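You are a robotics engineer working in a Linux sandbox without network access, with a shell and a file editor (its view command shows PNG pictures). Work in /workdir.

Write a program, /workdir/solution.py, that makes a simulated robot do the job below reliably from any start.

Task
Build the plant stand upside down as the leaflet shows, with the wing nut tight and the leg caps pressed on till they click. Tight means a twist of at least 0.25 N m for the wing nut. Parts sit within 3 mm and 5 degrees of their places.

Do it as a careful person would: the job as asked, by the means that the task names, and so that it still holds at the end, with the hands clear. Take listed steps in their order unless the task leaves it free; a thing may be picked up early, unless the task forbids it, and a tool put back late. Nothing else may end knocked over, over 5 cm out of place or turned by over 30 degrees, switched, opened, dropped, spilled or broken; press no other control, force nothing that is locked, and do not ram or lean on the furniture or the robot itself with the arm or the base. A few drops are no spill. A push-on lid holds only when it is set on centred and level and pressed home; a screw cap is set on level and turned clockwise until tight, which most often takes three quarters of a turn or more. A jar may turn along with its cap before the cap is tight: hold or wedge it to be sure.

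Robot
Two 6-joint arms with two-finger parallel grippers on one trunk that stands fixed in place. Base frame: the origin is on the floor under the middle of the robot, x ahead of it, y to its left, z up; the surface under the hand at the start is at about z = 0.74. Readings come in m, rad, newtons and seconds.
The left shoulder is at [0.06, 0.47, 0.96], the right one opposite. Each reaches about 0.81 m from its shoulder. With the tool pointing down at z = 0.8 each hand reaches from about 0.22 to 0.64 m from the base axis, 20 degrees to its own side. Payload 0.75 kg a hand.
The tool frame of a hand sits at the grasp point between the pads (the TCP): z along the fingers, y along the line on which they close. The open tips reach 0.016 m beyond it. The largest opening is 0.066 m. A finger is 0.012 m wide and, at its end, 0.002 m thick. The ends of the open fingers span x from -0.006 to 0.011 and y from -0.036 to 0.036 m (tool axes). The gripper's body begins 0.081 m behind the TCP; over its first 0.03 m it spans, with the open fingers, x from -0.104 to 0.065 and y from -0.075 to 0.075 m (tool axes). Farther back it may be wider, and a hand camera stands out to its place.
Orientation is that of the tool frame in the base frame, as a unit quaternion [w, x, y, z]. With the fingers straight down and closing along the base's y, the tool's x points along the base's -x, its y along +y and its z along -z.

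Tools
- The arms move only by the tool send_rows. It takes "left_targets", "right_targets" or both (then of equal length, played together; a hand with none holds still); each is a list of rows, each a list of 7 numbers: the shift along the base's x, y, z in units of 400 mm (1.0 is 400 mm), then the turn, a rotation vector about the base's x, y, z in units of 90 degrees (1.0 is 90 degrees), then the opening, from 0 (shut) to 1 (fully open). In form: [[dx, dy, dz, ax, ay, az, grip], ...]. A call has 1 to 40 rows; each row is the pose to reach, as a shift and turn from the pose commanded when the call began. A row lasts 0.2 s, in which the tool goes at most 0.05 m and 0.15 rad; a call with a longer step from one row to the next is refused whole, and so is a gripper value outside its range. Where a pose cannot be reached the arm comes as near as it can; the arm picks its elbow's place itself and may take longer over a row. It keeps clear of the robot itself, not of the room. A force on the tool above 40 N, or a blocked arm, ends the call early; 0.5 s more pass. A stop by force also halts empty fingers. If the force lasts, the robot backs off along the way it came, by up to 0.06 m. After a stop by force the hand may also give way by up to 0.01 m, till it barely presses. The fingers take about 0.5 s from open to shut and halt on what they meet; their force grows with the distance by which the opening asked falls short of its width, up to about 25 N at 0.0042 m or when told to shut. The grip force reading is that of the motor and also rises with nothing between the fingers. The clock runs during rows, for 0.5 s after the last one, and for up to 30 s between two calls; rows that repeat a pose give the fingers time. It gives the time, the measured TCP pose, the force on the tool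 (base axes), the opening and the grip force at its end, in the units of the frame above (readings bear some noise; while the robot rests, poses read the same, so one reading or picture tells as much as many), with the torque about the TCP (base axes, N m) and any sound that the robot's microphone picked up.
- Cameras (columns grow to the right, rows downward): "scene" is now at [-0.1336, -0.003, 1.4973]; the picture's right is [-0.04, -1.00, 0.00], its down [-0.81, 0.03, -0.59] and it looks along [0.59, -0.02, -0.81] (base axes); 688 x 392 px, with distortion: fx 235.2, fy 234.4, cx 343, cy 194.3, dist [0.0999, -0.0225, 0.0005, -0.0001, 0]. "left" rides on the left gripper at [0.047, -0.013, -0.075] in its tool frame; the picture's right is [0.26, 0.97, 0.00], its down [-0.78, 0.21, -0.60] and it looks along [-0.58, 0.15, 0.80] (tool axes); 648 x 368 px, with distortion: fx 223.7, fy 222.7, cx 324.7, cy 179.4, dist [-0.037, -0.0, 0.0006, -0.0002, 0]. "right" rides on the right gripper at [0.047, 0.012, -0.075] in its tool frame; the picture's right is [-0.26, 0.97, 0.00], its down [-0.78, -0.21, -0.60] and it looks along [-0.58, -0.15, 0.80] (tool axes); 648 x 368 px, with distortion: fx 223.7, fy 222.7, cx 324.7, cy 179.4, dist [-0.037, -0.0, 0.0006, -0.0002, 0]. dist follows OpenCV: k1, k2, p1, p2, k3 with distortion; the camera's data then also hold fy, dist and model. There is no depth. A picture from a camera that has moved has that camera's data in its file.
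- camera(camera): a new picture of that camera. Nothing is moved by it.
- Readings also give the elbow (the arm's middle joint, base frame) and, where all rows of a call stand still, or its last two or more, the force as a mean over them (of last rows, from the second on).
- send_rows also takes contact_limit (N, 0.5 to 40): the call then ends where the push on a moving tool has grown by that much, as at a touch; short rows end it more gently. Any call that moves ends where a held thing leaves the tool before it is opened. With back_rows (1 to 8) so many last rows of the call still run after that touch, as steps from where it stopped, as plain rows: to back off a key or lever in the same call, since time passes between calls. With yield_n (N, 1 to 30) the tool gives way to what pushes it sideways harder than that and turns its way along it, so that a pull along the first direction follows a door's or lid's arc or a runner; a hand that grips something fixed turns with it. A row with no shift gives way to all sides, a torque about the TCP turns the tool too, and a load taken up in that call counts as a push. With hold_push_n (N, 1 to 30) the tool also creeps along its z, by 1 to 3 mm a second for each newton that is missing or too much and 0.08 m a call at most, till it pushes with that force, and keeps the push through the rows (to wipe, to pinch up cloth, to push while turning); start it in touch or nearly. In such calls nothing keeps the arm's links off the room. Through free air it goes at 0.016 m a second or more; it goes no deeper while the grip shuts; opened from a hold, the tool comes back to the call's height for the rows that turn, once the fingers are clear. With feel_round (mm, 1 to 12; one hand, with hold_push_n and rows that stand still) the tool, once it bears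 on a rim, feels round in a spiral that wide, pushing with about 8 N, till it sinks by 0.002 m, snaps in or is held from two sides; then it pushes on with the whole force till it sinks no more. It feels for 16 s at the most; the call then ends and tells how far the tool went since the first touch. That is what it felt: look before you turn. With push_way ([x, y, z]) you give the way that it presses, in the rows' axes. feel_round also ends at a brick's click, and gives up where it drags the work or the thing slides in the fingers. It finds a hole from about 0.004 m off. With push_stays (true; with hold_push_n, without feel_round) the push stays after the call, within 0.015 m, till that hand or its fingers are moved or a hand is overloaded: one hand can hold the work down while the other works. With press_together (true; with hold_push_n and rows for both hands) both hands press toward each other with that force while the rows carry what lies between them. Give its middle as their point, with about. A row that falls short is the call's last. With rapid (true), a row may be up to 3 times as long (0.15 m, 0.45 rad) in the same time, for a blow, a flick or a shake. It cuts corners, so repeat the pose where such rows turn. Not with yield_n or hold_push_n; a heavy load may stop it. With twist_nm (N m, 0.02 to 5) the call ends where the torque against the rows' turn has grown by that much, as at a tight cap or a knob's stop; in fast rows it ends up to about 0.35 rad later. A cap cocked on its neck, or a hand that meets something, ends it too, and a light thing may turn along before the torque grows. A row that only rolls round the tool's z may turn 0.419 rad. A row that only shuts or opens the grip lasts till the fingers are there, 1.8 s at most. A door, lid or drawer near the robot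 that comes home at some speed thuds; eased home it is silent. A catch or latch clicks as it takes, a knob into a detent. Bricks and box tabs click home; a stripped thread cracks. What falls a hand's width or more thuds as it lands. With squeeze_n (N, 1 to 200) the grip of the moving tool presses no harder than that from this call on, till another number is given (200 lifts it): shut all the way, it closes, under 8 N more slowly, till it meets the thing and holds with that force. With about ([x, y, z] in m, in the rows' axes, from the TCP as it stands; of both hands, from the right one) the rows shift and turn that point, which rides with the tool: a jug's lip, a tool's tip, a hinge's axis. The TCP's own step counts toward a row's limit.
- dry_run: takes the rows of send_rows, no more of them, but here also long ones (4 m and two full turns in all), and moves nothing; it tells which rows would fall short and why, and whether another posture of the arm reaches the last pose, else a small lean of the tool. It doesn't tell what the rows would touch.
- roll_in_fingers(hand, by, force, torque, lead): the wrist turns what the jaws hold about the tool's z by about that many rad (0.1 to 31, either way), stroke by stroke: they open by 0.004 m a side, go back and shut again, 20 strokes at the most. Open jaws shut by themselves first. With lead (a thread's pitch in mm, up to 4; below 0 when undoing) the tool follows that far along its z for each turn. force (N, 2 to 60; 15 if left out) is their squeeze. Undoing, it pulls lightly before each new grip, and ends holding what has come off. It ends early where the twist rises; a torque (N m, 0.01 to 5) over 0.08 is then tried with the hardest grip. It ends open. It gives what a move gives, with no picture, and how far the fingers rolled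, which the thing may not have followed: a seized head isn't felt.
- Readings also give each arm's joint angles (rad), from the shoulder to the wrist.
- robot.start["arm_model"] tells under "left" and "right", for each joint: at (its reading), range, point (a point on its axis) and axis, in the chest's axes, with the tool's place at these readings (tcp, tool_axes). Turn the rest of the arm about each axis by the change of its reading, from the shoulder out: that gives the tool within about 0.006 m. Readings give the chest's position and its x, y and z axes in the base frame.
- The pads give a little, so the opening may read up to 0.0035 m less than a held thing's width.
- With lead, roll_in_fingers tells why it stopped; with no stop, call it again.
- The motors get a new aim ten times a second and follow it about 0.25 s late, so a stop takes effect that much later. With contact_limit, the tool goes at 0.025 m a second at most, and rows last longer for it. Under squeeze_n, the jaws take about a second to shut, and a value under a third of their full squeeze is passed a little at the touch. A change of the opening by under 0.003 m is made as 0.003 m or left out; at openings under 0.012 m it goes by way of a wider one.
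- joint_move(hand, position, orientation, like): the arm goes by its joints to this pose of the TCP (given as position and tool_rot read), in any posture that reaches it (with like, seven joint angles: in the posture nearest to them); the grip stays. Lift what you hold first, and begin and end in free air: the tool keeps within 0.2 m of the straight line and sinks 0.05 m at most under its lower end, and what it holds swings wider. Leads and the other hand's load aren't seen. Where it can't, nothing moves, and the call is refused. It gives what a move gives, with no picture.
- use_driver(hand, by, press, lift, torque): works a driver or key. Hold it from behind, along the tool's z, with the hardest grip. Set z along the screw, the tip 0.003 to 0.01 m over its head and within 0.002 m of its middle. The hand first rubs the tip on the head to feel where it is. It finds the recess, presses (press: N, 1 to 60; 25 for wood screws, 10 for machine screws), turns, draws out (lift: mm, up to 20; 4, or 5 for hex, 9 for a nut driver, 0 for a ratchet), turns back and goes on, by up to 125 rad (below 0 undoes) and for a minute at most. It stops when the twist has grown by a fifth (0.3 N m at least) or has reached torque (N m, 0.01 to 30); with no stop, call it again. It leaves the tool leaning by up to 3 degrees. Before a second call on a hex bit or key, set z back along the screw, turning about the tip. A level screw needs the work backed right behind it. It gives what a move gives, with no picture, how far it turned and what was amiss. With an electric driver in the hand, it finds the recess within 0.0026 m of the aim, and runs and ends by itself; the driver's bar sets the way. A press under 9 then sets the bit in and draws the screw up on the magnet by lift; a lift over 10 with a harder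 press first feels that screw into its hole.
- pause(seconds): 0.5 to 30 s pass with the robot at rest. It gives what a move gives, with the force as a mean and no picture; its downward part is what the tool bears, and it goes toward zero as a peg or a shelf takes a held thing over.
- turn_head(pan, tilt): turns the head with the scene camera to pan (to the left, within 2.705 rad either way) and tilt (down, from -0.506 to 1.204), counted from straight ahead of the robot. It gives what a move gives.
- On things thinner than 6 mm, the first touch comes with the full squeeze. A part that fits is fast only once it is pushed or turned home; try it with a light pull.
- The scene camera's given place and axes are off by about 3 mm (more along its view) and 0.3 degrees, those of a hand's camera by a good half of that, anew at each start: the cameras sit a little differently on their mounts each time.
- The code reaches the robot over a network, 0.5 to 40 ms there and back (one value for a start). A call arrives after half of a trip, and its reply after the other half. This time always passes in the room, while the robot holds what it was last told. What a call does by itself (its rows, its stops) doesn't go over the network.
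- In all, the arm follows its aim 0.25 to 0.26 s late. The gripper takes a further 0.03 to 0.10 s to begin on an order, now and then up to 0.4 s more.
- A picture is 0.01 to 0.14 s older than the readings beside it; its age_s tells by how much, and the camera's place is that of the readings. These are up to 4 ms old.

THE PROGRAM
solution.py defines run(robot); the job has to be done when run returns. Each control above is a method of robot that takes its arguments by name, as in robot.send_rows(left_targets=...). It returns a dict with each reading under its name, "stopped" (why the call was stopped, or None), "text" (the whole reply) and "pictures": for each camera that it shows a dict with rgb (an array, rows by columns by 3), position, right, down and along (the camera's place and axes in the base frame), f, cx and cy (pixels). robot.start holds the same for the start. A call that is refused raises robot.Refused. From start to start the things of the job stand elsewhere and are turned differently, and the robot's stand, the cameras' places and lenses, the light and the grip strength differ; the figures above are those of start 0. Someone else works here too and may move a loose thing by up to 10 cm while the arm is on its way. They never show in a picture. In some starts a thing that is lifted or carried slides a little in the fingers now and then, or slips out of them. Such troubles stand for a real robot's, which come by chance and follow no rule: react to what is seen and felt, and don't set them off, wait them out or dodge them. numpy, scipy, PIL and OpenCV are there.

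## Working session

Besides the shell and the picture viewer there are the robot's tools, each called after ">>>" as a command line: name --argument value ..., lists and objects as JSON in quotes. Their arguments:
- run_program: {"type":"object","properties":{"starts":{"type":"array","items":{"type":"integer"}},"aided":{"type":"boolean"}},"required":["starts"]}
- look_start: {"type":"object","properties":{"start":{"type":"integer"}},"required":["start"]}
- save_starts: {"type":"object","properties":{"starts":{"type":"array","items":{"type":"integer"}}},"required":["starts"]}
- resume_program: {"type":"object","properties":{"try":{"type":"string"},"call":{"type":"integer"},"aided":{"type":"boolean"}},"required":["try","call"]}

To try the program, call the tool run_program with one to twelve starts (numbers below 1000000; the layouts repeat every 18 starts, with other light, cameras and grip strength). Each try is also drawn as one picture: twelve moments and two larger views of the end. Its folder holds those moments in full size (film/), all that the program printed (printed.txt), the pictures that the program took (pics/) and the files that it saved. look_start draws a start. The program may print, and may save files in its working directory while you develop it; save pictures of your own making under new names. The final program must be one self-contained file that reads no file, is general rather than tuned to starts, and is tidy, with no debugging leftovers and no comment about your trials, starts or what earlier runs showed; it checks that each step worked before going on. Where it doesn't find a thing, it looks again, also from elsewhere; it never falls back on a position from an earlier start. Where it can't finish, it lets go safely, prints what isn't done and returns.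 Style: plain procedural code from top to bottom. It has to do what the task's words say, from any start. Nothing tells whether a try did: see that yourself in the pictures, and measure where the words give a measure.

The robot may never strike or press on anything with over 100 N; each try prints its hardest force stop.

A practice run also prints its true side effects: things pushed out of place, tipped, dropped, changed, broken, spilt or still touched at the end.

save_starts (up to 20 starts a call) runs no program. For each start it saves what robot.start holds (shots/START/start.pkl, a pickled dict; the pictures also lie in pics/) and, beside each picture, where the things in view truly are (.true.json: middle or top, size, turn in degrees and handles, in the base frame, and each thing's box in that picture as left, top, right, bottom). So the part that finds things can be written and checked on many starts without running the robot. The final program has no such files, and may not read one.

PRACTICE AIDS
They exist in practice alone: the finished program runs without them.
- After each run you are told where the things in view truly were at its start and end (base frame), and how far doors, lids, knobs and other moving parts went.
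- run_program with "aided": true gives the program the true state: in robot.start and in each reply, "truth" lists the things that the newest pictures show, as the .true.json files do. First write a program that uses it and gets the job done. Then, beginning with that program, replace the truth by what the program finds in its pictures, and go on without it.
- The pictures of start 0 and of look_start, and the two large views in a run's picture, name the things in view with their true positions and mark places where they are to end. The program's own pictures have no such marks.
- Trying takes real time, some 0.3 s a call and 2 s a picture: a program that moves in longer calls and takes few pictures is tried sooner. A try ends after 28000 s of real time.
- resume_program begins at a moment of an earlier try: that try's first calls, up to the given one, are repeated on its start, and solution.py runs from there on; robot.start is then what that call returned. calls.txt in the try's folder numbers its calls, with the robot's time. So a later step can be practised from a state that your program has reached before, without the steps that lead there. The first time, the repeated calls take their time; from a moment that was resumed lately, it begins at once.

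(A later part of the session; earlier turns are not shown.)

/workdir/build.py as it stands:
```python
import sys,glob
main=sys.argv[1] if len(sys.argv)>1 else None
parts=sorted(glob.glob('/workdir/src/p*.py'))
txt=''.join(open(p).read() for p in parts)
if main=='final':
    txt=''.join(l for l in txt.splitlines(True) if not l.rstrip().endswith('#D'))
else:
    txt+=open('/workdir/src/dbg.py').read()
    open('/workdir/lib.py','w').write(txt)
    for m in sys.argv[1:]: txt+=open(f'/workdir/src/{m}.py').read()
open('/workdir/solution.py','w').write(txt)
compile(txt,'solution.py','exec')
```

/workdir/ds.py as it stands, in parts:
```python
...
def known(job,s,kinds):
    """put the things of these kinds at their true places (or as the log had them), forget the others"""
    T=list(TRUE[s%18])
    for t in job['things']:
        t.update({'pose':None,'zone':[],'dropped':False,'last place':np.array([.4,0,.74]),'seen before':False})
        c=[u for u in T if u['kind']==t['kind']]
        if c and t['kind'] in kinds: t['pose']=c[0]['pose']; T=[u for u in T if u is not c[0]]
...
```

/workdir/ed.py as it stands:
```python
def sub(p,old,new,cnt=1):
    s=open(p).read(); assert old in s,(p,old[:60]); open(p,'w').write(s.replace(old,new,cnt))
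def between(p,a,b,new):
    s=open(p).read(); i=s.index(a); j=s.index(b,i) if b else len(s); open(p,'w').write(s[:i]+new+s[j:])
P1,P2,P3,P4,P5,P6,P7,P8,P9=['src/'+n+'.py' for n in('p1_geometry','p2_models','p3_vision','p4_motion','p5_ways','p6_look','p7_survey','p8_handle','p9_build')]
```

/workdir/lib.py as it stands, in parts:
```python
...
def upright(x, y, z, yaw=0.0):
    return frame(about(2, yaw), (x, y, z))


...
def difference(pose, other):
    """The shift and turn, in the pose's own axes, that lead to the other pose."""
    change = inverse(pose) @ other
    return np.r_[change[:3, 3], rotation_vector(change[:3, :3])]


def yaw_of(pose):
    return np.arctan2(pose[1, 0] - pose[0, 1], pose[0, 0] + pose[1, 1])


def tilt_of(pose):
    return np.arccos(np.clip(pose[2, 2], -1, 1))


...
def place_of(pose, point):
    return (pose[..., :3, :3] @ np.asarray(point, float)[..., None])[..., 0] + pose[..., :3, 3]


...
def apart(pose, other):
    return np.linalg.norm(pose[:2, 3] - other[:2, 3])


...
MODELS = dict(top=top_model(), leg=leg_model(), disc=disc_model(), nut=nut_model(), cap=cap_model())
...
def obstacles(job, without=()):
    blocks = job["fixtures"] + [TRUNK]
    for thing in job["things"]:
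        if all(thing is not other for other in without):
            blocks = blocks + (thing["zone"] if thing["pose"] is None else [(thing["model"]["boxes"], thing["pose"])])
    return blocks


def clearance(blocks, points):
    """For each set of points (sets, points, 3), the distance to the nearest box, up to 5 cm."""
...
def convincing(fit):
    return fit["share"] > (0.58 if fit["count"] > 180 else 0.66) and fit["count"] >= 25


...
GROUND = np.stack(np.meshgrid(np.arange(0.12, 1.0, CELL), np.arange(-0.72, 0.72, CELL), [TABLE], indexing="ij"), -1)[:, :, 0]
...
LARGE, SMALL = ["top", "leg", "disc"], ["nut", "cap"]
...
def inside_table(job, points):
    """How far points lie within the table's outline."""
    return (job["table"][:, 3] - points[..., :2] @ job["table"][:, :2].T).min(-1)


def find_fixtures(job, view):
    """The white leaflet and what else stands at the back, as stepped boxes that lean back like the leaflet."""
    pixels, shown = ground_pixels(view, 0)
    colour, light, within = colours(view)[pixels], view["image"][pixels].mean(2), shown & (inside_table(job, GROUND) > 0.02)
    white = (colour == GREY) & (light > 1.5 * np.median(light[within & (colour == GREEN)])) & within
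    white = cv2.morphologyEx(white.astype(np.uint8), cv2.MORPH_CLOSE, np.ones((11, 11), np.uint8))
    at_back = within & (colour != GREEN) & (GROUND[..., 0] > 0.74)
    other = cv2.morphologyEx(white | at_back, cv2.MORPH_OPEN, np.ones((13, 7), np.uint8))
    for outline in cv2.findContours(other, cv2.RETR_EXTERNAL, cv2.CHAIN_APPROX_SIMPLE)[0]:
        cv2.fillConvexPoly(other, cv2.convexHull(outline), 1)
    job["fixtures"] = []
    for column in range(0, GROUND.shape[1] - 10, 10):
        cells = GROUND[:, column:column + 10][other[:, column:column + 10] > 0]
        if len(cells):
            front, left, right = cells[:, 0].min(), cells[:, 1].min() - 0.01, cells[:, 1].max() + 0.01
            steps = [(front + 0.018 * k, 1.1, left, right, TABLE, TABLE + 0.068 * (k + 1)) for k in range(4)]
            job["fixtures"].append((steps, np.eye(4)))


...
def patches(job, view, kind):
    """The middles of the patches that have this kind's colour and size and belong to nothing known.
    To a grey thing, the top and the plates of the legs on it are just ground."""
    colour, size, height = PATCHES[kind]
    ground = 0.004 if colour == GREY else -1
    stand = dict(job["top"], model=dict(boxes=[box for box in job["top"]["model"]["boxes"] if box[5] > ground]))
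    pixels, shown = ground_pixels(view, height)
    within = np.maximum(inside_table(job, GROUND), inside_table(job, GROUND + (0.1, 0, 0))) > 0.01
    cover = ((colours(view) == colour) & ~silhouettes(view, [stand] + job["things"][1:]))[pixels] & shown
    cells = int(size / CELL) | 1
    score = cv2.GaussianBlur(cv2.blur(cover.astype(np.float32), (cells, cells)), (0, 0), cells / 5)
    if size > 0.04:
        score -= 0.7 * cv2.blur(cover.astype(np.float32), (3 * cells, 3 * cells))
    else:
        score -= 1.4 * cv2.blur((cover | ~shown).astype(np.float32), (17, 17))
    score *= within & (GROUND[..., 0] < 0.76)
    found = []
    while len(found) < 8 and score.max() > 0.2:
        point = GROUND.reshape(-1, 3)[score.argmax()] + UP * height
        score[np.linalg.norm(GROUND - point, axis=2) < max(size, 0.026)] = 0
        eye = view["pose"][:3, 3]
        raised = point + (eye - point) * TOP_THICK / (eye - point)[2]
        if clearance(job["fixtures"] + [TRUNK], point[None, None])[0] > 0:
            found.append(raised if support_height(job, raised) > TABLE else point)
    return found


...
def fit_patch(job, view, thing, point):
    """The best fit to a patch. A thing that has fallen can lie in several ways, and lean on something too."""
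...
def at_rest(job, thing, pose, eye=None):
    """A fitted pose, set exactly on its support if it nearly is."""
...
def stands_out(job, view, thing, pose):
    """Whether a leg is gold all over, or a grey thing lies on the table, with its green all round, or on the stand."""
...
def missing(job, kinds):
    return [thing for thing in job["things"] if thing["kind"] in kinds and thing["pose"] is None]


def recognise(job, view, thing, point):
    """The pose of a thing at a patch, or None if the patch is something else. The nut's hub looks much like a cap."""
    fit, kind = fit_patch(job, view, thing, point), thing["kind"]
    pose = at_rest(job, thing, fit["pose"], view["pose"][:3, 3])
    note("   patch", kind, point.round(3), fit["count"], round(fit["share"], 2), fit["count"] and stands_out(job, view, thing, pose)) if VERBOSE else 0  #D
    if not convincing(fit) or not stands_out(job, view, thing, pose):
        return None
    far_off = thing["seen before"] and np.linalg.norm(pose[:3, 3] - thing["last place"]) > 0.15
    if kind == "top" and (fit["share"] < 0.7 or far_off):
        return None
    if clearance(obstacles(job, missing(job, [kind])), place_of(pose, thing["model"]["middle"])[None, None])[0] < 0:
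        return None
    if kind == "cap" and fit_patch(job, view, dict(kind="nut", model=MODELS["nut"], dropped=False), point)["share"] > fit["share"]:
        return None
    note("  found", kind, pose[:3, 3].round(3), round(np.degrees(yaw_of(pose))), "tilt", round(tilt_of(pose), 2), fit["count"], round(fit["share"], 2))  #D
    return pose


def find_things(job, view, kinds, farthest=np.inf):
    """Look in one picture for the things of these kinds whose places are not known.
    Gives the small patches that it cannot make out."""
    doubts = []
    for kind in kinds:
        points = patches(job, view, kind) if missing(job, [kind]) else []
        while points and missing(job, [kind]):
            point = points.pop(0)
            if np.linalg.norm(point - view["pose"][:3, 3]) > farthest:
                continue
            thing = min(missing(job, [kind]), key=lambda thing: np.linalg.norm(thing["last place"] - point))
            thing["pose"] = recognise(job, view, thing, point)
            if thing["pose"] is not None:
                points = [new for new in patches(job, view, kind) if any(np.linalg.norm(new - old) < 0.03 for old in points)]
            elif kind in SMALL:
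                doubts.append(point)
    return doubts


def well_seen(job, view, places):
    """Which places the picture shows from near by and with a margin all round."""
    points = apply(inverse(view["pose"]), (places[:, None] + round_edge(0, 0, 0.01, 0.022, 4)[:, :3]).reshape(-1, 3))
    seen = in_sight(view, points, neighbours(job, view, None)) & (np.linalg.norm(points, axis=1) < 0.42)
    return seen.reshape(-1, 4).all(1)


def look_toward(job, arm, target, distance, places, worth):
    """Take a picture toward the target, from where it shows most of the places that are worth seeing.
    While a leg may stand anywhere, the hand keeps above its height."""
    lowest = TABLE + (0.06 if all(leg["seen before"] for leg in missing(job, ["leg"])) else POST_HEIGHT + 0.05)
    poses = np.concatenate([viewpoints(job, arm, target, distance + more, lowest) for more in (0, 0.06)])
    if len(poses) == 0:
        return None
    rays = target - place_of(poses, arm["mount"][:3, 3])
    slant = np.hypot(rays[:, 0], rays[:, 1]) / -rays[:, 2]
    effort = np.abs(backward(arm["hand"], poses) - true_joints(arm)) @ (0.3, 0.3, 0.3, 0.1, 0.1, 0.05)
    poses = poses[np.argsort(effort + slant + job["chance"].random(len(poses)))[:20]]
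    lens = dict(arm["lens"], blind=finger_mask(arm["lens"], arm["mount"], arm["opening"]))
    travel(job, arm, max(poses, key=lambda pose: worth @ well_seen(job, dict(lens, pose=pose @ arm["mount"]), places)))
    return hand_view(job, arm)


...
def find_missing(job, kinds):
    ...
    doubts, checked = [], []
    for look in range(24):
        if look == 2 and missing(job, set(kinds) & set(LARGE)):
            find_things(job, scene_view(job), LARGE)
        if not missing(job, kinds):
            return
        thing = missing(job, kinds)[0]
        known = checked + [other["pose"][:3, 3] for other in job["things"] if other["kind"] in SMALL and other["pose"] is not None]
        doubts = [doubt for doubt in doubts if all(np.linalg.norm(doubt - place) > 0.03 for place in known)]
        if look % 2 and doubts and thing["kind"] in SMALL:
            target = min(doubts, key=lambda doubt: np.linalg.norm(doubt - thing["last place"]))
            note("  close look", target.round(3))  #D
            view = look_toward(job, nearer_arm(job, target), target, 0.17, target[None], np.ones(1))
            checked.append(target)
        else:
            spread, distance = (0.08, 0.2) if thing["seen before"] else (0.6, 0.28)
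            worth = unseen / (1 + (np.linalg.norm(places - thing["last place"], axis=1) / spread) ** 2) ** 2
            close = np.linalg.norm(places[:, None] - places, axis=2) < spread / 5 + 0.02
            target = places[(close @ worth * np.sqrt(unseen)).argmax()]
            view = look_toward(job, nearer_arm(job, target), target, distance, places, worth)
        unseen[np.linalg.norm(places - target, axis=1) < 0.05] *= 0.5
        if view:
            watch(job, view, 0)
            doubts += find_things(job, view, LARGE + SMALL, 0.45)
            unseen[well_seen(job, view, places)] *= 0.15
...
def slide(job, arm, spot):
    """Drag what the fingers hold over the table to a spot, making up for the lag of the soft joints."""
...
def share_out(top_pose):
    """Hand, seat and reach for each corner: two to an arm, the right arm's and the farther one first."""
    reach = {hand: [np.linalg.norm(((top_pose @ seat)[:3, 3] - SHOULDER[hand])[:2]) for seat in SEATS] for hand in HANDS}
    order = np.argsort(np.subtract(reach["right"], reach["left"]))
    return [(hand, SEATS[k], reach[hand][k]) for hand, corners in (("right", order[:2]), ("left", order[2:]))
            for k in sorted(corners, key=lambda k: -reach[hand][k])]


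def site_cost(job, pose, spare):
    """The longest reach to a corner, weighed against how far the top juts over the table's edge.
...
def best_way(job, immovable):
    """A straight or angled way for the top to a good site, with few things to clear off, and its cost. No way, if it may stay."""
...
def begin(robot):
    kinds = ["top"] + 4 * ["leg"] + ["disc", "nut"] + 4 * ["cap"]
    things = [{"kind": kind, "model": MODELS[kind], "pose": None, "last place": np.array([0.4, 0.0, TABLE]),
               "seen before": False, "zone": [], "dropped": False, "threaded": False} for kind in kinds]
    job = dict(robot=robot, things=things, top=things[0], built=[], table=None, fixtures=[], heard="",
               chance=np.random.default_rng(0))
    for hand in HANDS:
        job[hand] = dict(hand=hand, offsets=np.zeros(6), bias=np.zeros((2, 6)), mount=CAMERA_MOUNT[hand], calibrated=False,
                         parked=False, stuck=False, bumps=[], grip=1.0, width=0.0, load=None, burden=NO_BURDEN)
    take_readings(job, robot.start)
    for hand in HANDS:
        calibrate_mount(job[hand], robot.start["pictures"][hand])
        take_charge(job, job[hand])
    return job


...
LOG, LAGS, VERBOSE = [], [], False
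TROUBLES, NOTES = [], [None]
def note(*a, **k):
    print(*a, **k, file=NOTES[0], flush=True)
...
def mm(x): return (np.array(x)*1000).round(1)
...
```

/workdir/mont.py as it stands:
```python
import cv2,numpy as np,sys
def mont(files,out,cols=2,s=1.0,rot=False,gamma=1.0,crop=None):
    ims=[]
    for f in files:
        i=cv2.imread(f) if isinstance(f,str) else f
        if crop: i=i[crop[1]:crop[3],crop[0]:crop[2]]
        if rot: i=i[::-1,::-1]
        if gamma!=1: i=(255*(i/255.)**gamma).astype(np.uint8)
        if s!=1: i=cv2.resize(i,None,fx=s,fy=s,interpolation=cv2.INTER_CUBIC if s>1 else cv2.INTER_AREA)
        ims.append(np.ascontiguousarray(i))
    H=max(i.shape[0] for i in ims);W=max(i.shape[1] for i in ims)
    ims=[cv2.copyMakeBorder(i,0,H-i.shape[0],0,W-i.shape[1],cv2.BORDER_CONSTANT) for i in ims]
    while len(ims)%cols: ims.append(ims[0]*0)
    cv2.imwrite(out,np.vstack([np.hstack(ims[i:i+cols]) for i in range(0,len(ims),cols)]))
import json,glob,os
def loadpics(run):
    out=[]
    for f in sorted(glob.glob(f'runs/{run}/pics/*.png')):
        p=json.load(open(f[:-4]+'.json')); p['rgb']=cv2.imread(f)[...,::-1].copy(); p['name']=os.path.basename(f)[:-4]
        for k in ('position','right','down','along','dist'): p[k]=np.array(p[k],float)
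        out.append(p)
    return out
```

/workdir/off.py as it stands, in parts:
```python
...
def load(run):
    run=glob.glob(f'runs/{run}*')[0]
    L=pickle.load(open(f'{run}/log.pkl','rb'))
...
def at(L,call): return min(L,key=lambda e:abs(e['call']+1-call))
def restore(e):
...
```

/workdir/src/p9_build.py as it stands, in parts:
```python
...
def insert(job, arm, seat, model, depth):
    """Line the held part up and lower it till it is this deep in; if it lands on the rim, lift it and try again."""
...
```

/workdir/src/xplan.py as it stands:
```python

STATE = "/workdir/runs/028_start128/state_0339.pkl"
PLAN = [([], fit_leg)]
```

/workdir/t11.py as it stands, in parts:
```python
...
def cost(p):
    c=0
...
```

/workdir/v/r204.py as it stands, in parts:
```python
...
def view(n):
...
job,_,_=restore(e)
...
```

```bash
cd /workdir && cat > /tmp/e.py <<'E'
import sys; sys.path.insert(0,'/workdir')
from ed import *
sub(P7, '''def find_fixtures(job, view):''', '''def on_table(job, points, margin):
    """Whether points lie this far within the table, whose front the trunk hides from the scene camera."""
    return np.maximum(inside_table(job, points), inside_table(job, points + (0.1, 0, 0))) > margin


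def find_fixtures(job, view):''')
sub(P7, '''    within = np.maximum(inside_table(job, GROUND), inside_table(job, GROUND + (0.1, 0, 0))) > 0.01
''', '')
sub(P7, '''    score *= within & (GROUND[..., 0] < 0.76)''', '''    score *= on_table(job, GROUND, 0.01) & (GROUND[..., 0] < 0.76)''')
s=open(P7).read()
a=s.index('def recognise('); b=s.index('def well_seen(')
s=s[:a]+'''def recognise(job, view, thing, point):
    """The pose of a thing at a patch, or None if that is not certain, and how much the patch is like it.
    A small thing has to fit well or be seen from near by. The nut's hub looks much like a cap."""
    fit, kind, eye = fit_patch(job, view, thing, point), thing["kind"], view["pose"][:3, 3]
    pose = at_rest(job, thing, fit["pose"], eye)
    middle = place_of(pose, thing["model"]["middle"])
    note("   patch", kind, point.round(3), fit["count"], round(fit["share"], 2), fit["count"] and stands_out(job, view, thing, pose), mm(inside_table(job, middle))) if VERBOSE else 0  #D
    if fit["count"] == 0 or not on_table(job, middle, 0.012) or not stands_out(job, view, thing, pose):
        return None, 0.0
    if clearance(obstacles(job, missing(job, [kind])), middle[None, None])[0] < 0:
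        return None, 0.0
    if not convincing(fit) or (kind in SMALL and fit["share"] < 0.8 and np.linalg.norm(middle - eye) > 0.27):
        return None, fit["share"]
    far_off = thing["seen before"] and np.linalg.norm(pose[:3, 3] - thing["last place"]) > 0.15
    if kind == "top" and (fit["share"] < 0.7 or far_off):
        return None, 0.0
    if kind == "cap" and fit_patch(job, view, dict(kind="nut", model=MODELS["nut"], dropped=False), point)["share"] > fit["share"]:
        return None, 0.0
    note("  found", kind, pose[:3, 3].round(3), round(np.degrees(yaw_of(pose))), "tilt", round(tilt_of(pose), 2), "at", round(np.linalg.norm(middle - eye), 2), fit["count"], round(fit["share"], 2))  #D
    return pose, fit["share"]


def find_things(job, view, kinds, farthest=np.inf):
    """Look in one picture for the things of these kinds whose places are not known.
    Gives the small patches that it cannot make out, each with its likeness to such a thing."""
    doubts = []
    for kind in kinds:
        points = patches(job, view, kind) if missing(job, [kind]) else []
        while points and missing(job, [kind]):
            point = points.pop(0)
            if np.linalg.norm(point - view["pose"][:3, 3]) > farthest:
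                continue
            thing = min(missing(job, [kind]), key=lambda thing: np.linalg.norm(thing["last place"] - point))
            thing["pose"], likeness = recognise(job, view, thing, point)
            if thing["pose"] is not None:
                points = [new for new in patches(job, view, kind) if any(np.linalg.norm(new - old) < 0.03 for old in points)]
            elif kind in SMALL:
                doubts.append((point, likeness))
    return doubts


'''+s[b:]
open(P7,'w').write(s)
sub(P7, '''        doubts = [doubt for doubt in doubts if all(np.linalg.norm(doubt - place) > 0.03 for place in known)]''',
'''        doubts = [doubt for doubt in doubts if all(np.linalg.norm(doubt[0] - place) > 0.03 for place in known)]
        spread = min(0.6, 0.06 * 1.15 ** look) if thing["seen before"] else 0.6''')
sub(P7, '''            target = min(doubts, key=lambda doubt: np.linalg.norm(doubt - thing["last place"]))''',
'''            target = max(doubts, key=lambda doubt: doubt[1] - 0.3 * np.linalg.norm(doubt[0] - thing["last place"]) / spread)[0]''')
sub(P7, '''            spread, distance = (0.08, 0.2) if thing["seen before"] else (0.6, 0.28)
''', '')
sub(P7, '''target, distance, places, worth)
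        unseen[''', '''target, 0.2 if spread < 0.25 else 0.28, places, worth)
        unseen[''')
E
python /tmp/e.py && grep -n "def best_way" -A62 src/p9_build.py | cut -c1-190
```

```text
214:def best_way(job, immovable):
215-    """A straight or angled way for the top to a good site, with few things to clear off, and its cost. No way, if it may stay."""
216-    start = job["top"]["pose"]
217-    if job["built"] and site_cost(job, start, -0.006) < 0.8:
218-        return 0.0, None
219-    skew = (yaw_of(start) + np.pi / 4) % (np.pi / 2) - np.pi / 4
220-    turns = [0] if abs(skew) < 0.2 or job["built"] else [0, -skew]
221-    sites = [upright(x, y, start[2, 3], yaw_of(start) + turn)
222-             for x in np.arange(0.35, 0.52, 0.01) for y in np.arange(-0.08, 0.15, 0.01) for turn in turns]
223-    costs = np.array([site_cost(job, site, 0.012) + 0.05 * apart(site, start) + 0.02 * abs(difference(site, start)[5])
224-                      for site in sites])
225-    best = site_cost(job, start, 0) - 0.022, None
226-    for k in np.argsort(costs)[:80]:
227-        here, there = start[:3, 3], sites[k][:3, 3]
228-        for bends in ([], [here + (there - here) * (1, 0, 0)], [here + (there - here) * (0, 1, 0)]):
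229-            way, cost = way_through(start, bends + [there], difference(start, sites[k])[5]), costs[k] + 0.002 * len(bends)
230-            if cost < best[0]:
231-                cost += sum(np.inf if any(thing is other for other in immovable) else 0.008 for thing in in_the_way(job, way))
232-                best = min(best, (cost, way), key=lambda option: option[0])
233-    return best
234-
235-
236-def place_top(job):
237-    """Draw the top by its stud to where both arms can work on it, best with a pad square behind the stud."""
238-    top, immovable = job["top"], []
239-    for _ in range(12):
240-        find_missing(job, ["top"])
241-        cost, way = best_way(job, immovable)
242-        if np.isinf(cost) and not immovable:
243-            raise Setback("there is no good place for the top")
244-        if np.isinf(cost):
245-            clear_round(job, owner(job, immovable[0]), immovable[0])
246-            immovable = []
247-            continue
248-        if way is None:
249-            return
250-        blockers = in_the_way(job, way)
251-        note("site", way[-1][:2, 3], len(way), round(site_cost(job, way[-1], 0.012), 3), "now", round(site_cost(job, top["pose"], 0), 3), [thing["kind"] for thing in blockers])  #D
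252-        if blockers:
253-            if not any(put_aside(job, thing, swept(way) + [surroundings(way[-1], TOP_HALF + 0.04)]) for thing in blockers):
254-                immovable += blockers[:1]
255-            continue
256-        strokes = np.diff(np.array(way)[:, :3, 3], axis=0)
257-        askew = np.abs((top["pose"] @ GRASPS["top"])[:, :3, 0] @ strokes.T).sum(1) / np.linalg.norm(strokes, axis=1).sum()
258-        costs = [pick_costs(job, job[hand], top, GRASPS["top"]) + askew * (0.6 + len(job["built"]))
259-                 + sum(hand_costs(job[hand], obstacles(job, [top]), pose @ GRASPS["top"], WIDTH["top"]) for pose in way[1:])
260-                 for hand in HANDS]
261-        if np.isinf(costs).all():
262-            clear_round(job, nearer_arm(job, top["pose"][:3, 3]), top)
263-            continue
264-        which, grasp = np.unravel_index(np.argmin(costs), np.shape(costs))
265-        arm = job[HANDS[which]]
266-        take_hold(job, arm, top, GRASPS["top"][grasp])
267-        for pose in way[1:]:
268-            slide(job, arm, pose)
269-        let_go(job, arm)
270-        see_again(job, hand_view(job, arm), top)
271-    raise Setback("the top does not stay in its place")
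272-
273-
274-def gather_parts(job):
275-    """While the top is still bare, move the parts that the growing stand would put out of reach."""
276-    for _ in range(8):
```

```bash
cd /workdir && cat > /tmp/e.py <<'E'
import sys; sys.path.insert(0,'/workdir')
from ed import *
sub(P9, '''    """A straight or angled way for the top to a good site, with few things to clear off, and its cost. No way, if it may stay."""''',
'''    """A straight or angled way for the top to a good site, with few things to clear off, and its cost. No way, if it may stay.
    The stud may spin in the fingers, so after two drags the top keeps whatever turn it has."""''')
sub(P9, '''abs(skew) < 0.2 or job["built"] else''', '''abs(skew) < 0.2 or job["built"] or job["drags"] >= 2 else''')
sub(P9, '''        for pose in way[1:]:
            slide(job, arm, pose)
''', '''        job["drags"] += 1
        for pose in way[1:]:
            slide(job, arm, pose)
''')
sub(P9, '''fixtures=[], heard="",''', '''fixtures=[], heard="", drags=0,''')
E
python /tmp/e.py && python build.py xrun && python v/r204.py | sed -n '/--- 78/,$p' && cat > v/sk.py <<'E'
import sys; sys.path.insert(0,'.')
import lib
from off import *
lib.NOTES[0]=sys.stdout
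for run in ('034_start223','034_start218','034_start221'):
    L=load(run); job,arm,v=restore(at(L,64)); job['drags']=2; job['built']=[]
    job['left']=dict(next(x['arm'] for x in L[::-1] if x['hand']=='left'),load=None)
    job['things']=job['things'][:1]
    for deg in (-45,-35,-23,-12,0,12,23,35):
        job['top']['pose']=upright(.45,.05,.76,np.radians(deg))
        c,way=best_way(job,[]); s=way[-1] if way else job['top']['pose']
        print(run,deg,round(c,3),s[:2,3],[round(r,3) for _,_,r in share_out(s)])
E
python v/sk.py; grep -h "^site\|found top" runs/03[0-2]_start{187,115,151,169}/notes.txt 2>/dev/null
```

```text
--- 78
   patch nut [ 0.46  -0.184  0.748] 58 0.43 True 203.1
   patch nut [ 0.408 -0.432  0.748] 44 0.32 True 152.5
   patch nut [ 0.596 -0.184  0.748] 80 0.61 False 256.5
   patch nut [ 0.592 -0.212  0.748] 90 0.68 False 255.1
   patch nut [ 0.416 -0.212  0.748] 38 0.3 True 185.6
   patch nut [ 0.596 -0.156  0.748] 69 0.59 False 251.9
   patch cap [ 0.46  -0.188  0.75 ] 94 0.96 True 208.8
  found cap [ 0.457 -0.19   0.74 ] -12 tilt 0.0 at 0.34 94 0.96
   patch cap [ 0.404 -0.432  0.75 ] 94 1.0 True 156.4
  found cap [ 0.404 -0.431  0.74 ] 15 tilt 0.0 at 0.3 94 1.0
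   patch cap [ 0.592 -0.212  0.75 ] 64 0.65 False 254.4
   patch cap [ 0.592 -0.188  0.75 ] 64 0.66 False 256.4
   patch cap [ 0.592 -0.164  0.75 ] 63 0.65 False 256.4
   patch cap [ 0.416 -0.212  0.75 ] 19 0.19 True 180.7
   patch cap [ 0.592 -0.236  0.75 ] 65 0.66 False 254.4
   patch cap [ 0.596 -0.14   0.75 ] 52 0.53 False 258.7
--- 81
   patch disc [0.268 0.496 0.743] 123 0.77 False 3.0
--- 83
   patch nut [0.404 0.376 0.748] 116 0.85 True 155.4
  found nut [0.403 0.374 0.74 ] 44 tilt 0.0 at 0.34 116 0.85
--- 86
   patch disc [0.256 0.492 0.743] 132 0.84 True 3.2
  found disc [0.251 0.492 0.74 ] -4 tilt 0.0 at 0.36 132 0.84
   patch cap [0.612 0.672 0.75 ] 67 0.68 True 3.7
   patch cap [0.516 0.668 0.75 ] 60 0.61 True 2.6
   patch cap [0.568 0.672 0.75 ] 70 0.71 True 3.7
   patch cap [0.488 0.668 0.75 ] 31 0.63 False 0.4
   patch cap [0.544 0.672 0.75 ] 60 0.61 True 2.6
034_start223 -45 0.833 [ 0.37 -0.  ] [np.float64(0.649), np.float64(0.455), np.float64(0.501), np.float64(0.455)]
034_start223 -35 0.603 [0.39 0.1 ] [np.float64(0.58), np.float64(0.561), np.float64(0.58), np.float64(0.386)]
034_start223 -23 0.573 [0.39 0.08] [np.float64(0.569), np.float64(0.538), np.float64(0.569), np.float64(0.383)]
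034_start223 -12 0.563 [0.37 0.04] [np.float64(0.551), np.float64(0.477), np.float64(0.554), np.float64(0.393)]
034_start223 0 0.546 [ 0.35 -0.  ] [np.float64(0.537), np.float64(0.42), np.float64(0.537), np.float64(0.42)]
034_start223 12 0.577 [ 0.35 -0.03] [np.float64(0.545), np.float64(0.39), np.float64(0.53), np.float64(0.46)]
034_start223 23 0.638 [ 0.36 -0.02] [np.float64(0.584), np.float64(0.407), np.float64(0.505), np.float64(0.471)]
034_start223 35 0.733 [ 0.37 -0.02] [np.float64(0.616), np.float64(0.426), np.float64(0.498), np.float64(0.487)]
034_start218 -45 1.039 [0.44 0.03] [np.float64(0.719), np.float64(0.525), np.float64(0.503), np.float64(0.486)]
034_start218 -35 0.726 [0.44 0.11] [np.float64(0.608), np.float64(0.601), np.float64(0.615), np.float64(0.421)]
034_start218 -23 0.684 [0.43 0.08] [np.float64(0.597), np.float64(0.555), np.float64(0.602), np.float64(0.413)]
034_start218 -12 0.654 [0.42 0.04] [np.float64(0.587), np.float64(0.499), np.float64(0.593), np.float64(0.425)]
034_start218 0 0.599 [ 0.4 -0. ] [np.float64(0.575), np.float64(0.445), np.float64(0.575), np.float64(0.445)]
034_start218 12 0.768 [0.42 0.02] [np.float64(0.631), np.float64(0.471), np.float64(0.549), np.float64(0.448)]
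034_start218 23 0.888 [0.43 0.03] [np.float64(0.67), np.float64(0.49), np.float64(0.525), np.float64(0.458)]
034_start218 35 0.983 [0.44 0.03] [np.float64(0.701), np.float64(0.51), np.float64(0.506), np.float64(0.483)]
034_start221 -45 0.833 [ 0.37 -0.  ] [np.float64(0.649), np.float64(0.455), np.float64(0.501), np.float64(0.455)]
034_start221 -35 0.603 [0.39 0.1 ] [np.float64(0.58), np.float64(0.561), np.float64(0.58), np.float64(0.386)]
034_start221 -23 0.573 [0.39 0.08] [np.float64(0.569), np.float64(0.538), np.float64(0.569), np.float64(0.383)]
034_start221 -12 0.563 [0.37 0.04] [np.float64(0.551), np.float64(0.477), np.float64(0.554), np.float64(0.393)]
034_start221 0 0.546 [ 0.35 -0.  ] [np.float64(0.537), np.float64(0.42), np.float64(0.537), np.float64(0.42)]
034_start221 12 0.577 [ 0.35 -0.03] [np.float64(0.545), np.float64(0.39), np.float64(0.53), np.float64(0.46)]
034_start221 23 0.638 [ 0.36 -0.02] [np.float64(0.584), np.float64(0.407), np.float64(0.505), np.float64(0.471)]
034_start221 35 0.733 [ 0.37 -0.02] [np.float64(0.616), np.float64(0.426), np.float64(0.498), np.float64(0.487)]
  found top [0.448 0.05  0.76 ] -34 tilt 0.0 286 0.75
site [ 0.35 -0.  ] 6 0.54 now 0.815 []
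  found top [0.389 0.011 0.76 ] -12 tilt 0.0 161 0.93
site [ 0.35 -0.  ] 4 0.54 now 0.611 []
site [0.37 0.04] 2 0.558 now 0.584 []
```

```bash
cd /workdir && cat > /tmp/e.py <<'E'
import sys; sys.path.insert(0,'/workdir')
from ed import *
sub(P9, '''so after two drags the top keeps whatever turn it has."""''', '''so a turn is trusted less with every drag."""''')
sub(P9, ''' or job["built"] or job["drags"] >= 2 else''', ''' or job["built"] else''')
sub(P9, '''    costs = np.array([site_cost(job, site, 0.012) + 0.05 * apart(site, start) + 0.02 * abs(difference(site, start)[5])
                      for site in sites])''', '''    costs = np.array([site_cost(job, site, 0.012) + 0.05 * apart(site, start)
                      + 0.02 * 3 ** job["drags"] * abs(difference(site, start)[5]) for site in sites])''')
E
python /tmp/e.py && python build.py xrun; grep -v "^TEXT *$" runs/034_start218/notes.txt | grep -B12 -A14 SETBACK | cut -c1-200; echo ======; grep -v "^TEXT *$" runs/034_start219/notes.txt | grep -B7 -A7 SETBACK | cut -c1-200
```

```text
  sink 0:16.0 3:10.1 0:6.6
  in [0.3 0.5 6.4 1.4 1.5 0.1]
  sink 0:3.6 0:1.6 0:0.6
 inspect leg 169 0.97 [-0.1  0.2  0.7  6.   3.8 -3.5] call 285
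== fit_leg call 285 t 23
 took right leg [ 0.552 -0.379  0.74 ] lean 0.15 op 0.0156 [0.6 0.  0.7] call 293
 bring right leg cost 0.88 torque 6.9 r 0.449
  aligned 2 [-0.2  0.3  0.7 -2.5  0.1 -0.6] call 306
  sink 0:13.1 0:10.7 0:5.7
  in [-0.7 -0.7  5.  -6.6  7.4  2.7]
  sink 0:1.1 0:0.5
 inspect leg 210 0.77 [  3.    2.6  -4.    4.3  -0.6 -33.2] call 316
SETBACK the leg is not right down call 316
== fit_leg call 316 t 24
 took right leg [ 0.301 -0.094  0.76 ] lean 0.0 op 0.0156 [ 0.5 -0.2 -0.8] call 321
 bring right leg cost 0.83 torque 7.1 r 0.447
  aligned 3 [-0.1 -0.8  0.3 -2.2 -0.3 -1.7] call 339
  sink 0:13.3 0:8.9 0:4.9
  in [-0.7 -0.5  4.8 -0.9 -2.  -3.1]
  sink 0:1.3 0:0.3
 inspect leg 217 0.96 [ 0.   0.3  0.6 -1.2 -3.  -2.2] call 349
== fit_leg call 349 t 25
  see leg 48 0.21 [ 19.9  -5.5   4.5   0.6  -3.7 -18.9]
  found leg [0.476 0.2   0.74 ] -40 tilt 0.0 246 0.98
SETBACK the leg is not where it was call 353
== fit_leg call 353 t 26
 took left leg [0.519 0.3   0.74 ] lean 0.15 op 0.0156 [-0.2  0.4  0.5] call 358
 bring left leg cost 2.35 torque 9.0 r 0.574
  aligned 1 [-0.5 -0.1 -0.4  3.   6.6  0.2] call 366
  sink 0:13.0 0:10.7 0:6.2
  in [ 1.  -0.7  5.8 -1.4 -4.3 -1. ]
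  sink 0:5.0 3:0.3
 inspect leg 195 0.95 [ 0.6  0.1  0.4 11.6  1.1  2.5] call 376
== fit_leg call 376 t 27
 took left leg [0.476 0.2   0.74 ] lean 0.0 op 0.0156 [-0.1 -0.1 -0.3] call 385
 bring left leg cost 0.74 torque 7.2 r 0.452
  aligned 2 [ 0.  -0.3 -1.4 -1.7  2.6 -0.6] call 399
  sink 0:12.1 0:10.6 0:8.1 0:6.9
  in [ 0.   0.2  5.6 -1.3  7.5 -1.5]
======
  sink 0:14.0 0:13.1 3:7.5
  in [-0.7 -0.2  7.5  0.4  3.7 -1.1]
  sink 0:4.2 0:3.7 3:-0.7
 inspect leg 224 0.88 [ 0.3 -0.   0.6  0.6 -1.6  2.3] call 273
== fit_leg call 273 t 25
 drag right leg to [ 0.552 -0.416  0.74 ]
short [ 0.0014 -0.0269  0.051  -0.0009 -0.0273 -0.0006]
SETBACK the right arm fell short of its goal call 278
== fit_leg call 278 t 27
 drag right leg to [ 0.552 -0.416  0.74 ]
 took right leg [ 0.658 -0.387  0.74 ] lean 0.15 op 0.0158 [-0.6 -0.6  1.2] call 284
  slid 1 0.7 steps 6 lag [ 0.9  7.8 -2.4 -4.9  6.8 -3.8] [1.5 1.1 0.4]
tight way right -0.02
 took right leg [ 0.553 -0.417  0.74 ] lean 0.0 op 0.0158 [-0.6  0.2  0. ] call 301
 bring right leg cost 0.82 torque 7.5 r 0.471
--
  aligned 2 [ 0.4 -0.1  0.3 -1.1 -0.4 -0. ] call 432
  sink 0:27.3 0:25.3 0:22.0 0:19.2
  in [-0.2  0.6 19.2 -0.   2.9  0. ]
  sink 0:14.6 0:11.4 0:10.0 0:8.6 0:6.0 0:3.5 0:0.5
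 inspect disc 112 0.84 [  -0.    -0.4    0.2    4.7   -9.7 -267.5] call 448
== fit_nut call 448 t 40
 relocate left nut to [0.596 0.344 0.74 ]
SETBACK the nut needs another grasp call 451
== fit_nut call 451 t 41
 relocate left nut to [0.512 0.372 0.74 ]
  watch nut 0.56 0.15 129 0.89 [-0.4 -0.3  0.4] call 454
SETBACK the nut needs another grasp call 454
== fit_nut call 454 t 43
 relocate left nut to [0.596 0.344 0.74 ]
 took left nut [0.709 0.337 0.74 ] lean 0.46 op 0.0182 [-0.1  0.3 -0.7] call 460
  watch nut 1.0 0.15 100 0.76 [ 0. -0. -0.] call 472
 took left nut [0.598 0.344 0.74 ] lean 0.0 op 0.0185 [ 0.5 -0.3  0.4] call 476
 bring left nut cost 0.74 torque 5.4 r 0.54
  aligned 1 [-0.1 -0.4  0.5 -2.6  0.4  0. ] call 486
  sink 0:10.7 0:9.4
  pull 2.8 op 0.016
  hold nut 84 0.86 [ -1.6  -0.5  -4.1  -3.6   1.4 382.2]
  aligned 1 [ 0.2  0.  -0.2 -2.4 -0.6  0. ] call 503
  sink 0:12.7 0:11.0 0:11.0 3:10.9
  pull 1.0 op 0.0032
SETBACK the nut has slipped call 510
== fit_nut call 510 t 47
  below 89 0.59 [  1.8   0.6  -5.9  -7.  -26.3 -99.5]
  nut 121 0.88 [-0.5  0.2  8.9]   nut 120 0.88 [-0.5  0.1  9. ] q5 -0.35 op 0.0178 2.89/0.09/17.5 
  nut 112 0.84 [-0.5  0.3  7.5] q5 -0.31 op 0.0176 2.89/0.05/17.6 
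  nut 117 0.86 [-0.6  0.4  6.8] q5 -0.27 op 0.0176 2.89/0.04/17.3 
  nut 116 0.87 [-0.6  0.3  6. ] q5 -0.31 op 0.0185 2.89/0.05/16.4 
  nut 105 0.81 [-0.4  0.3  5. ] q5 -0.64 op 0.0182 2.89/0.06/16.4 
```

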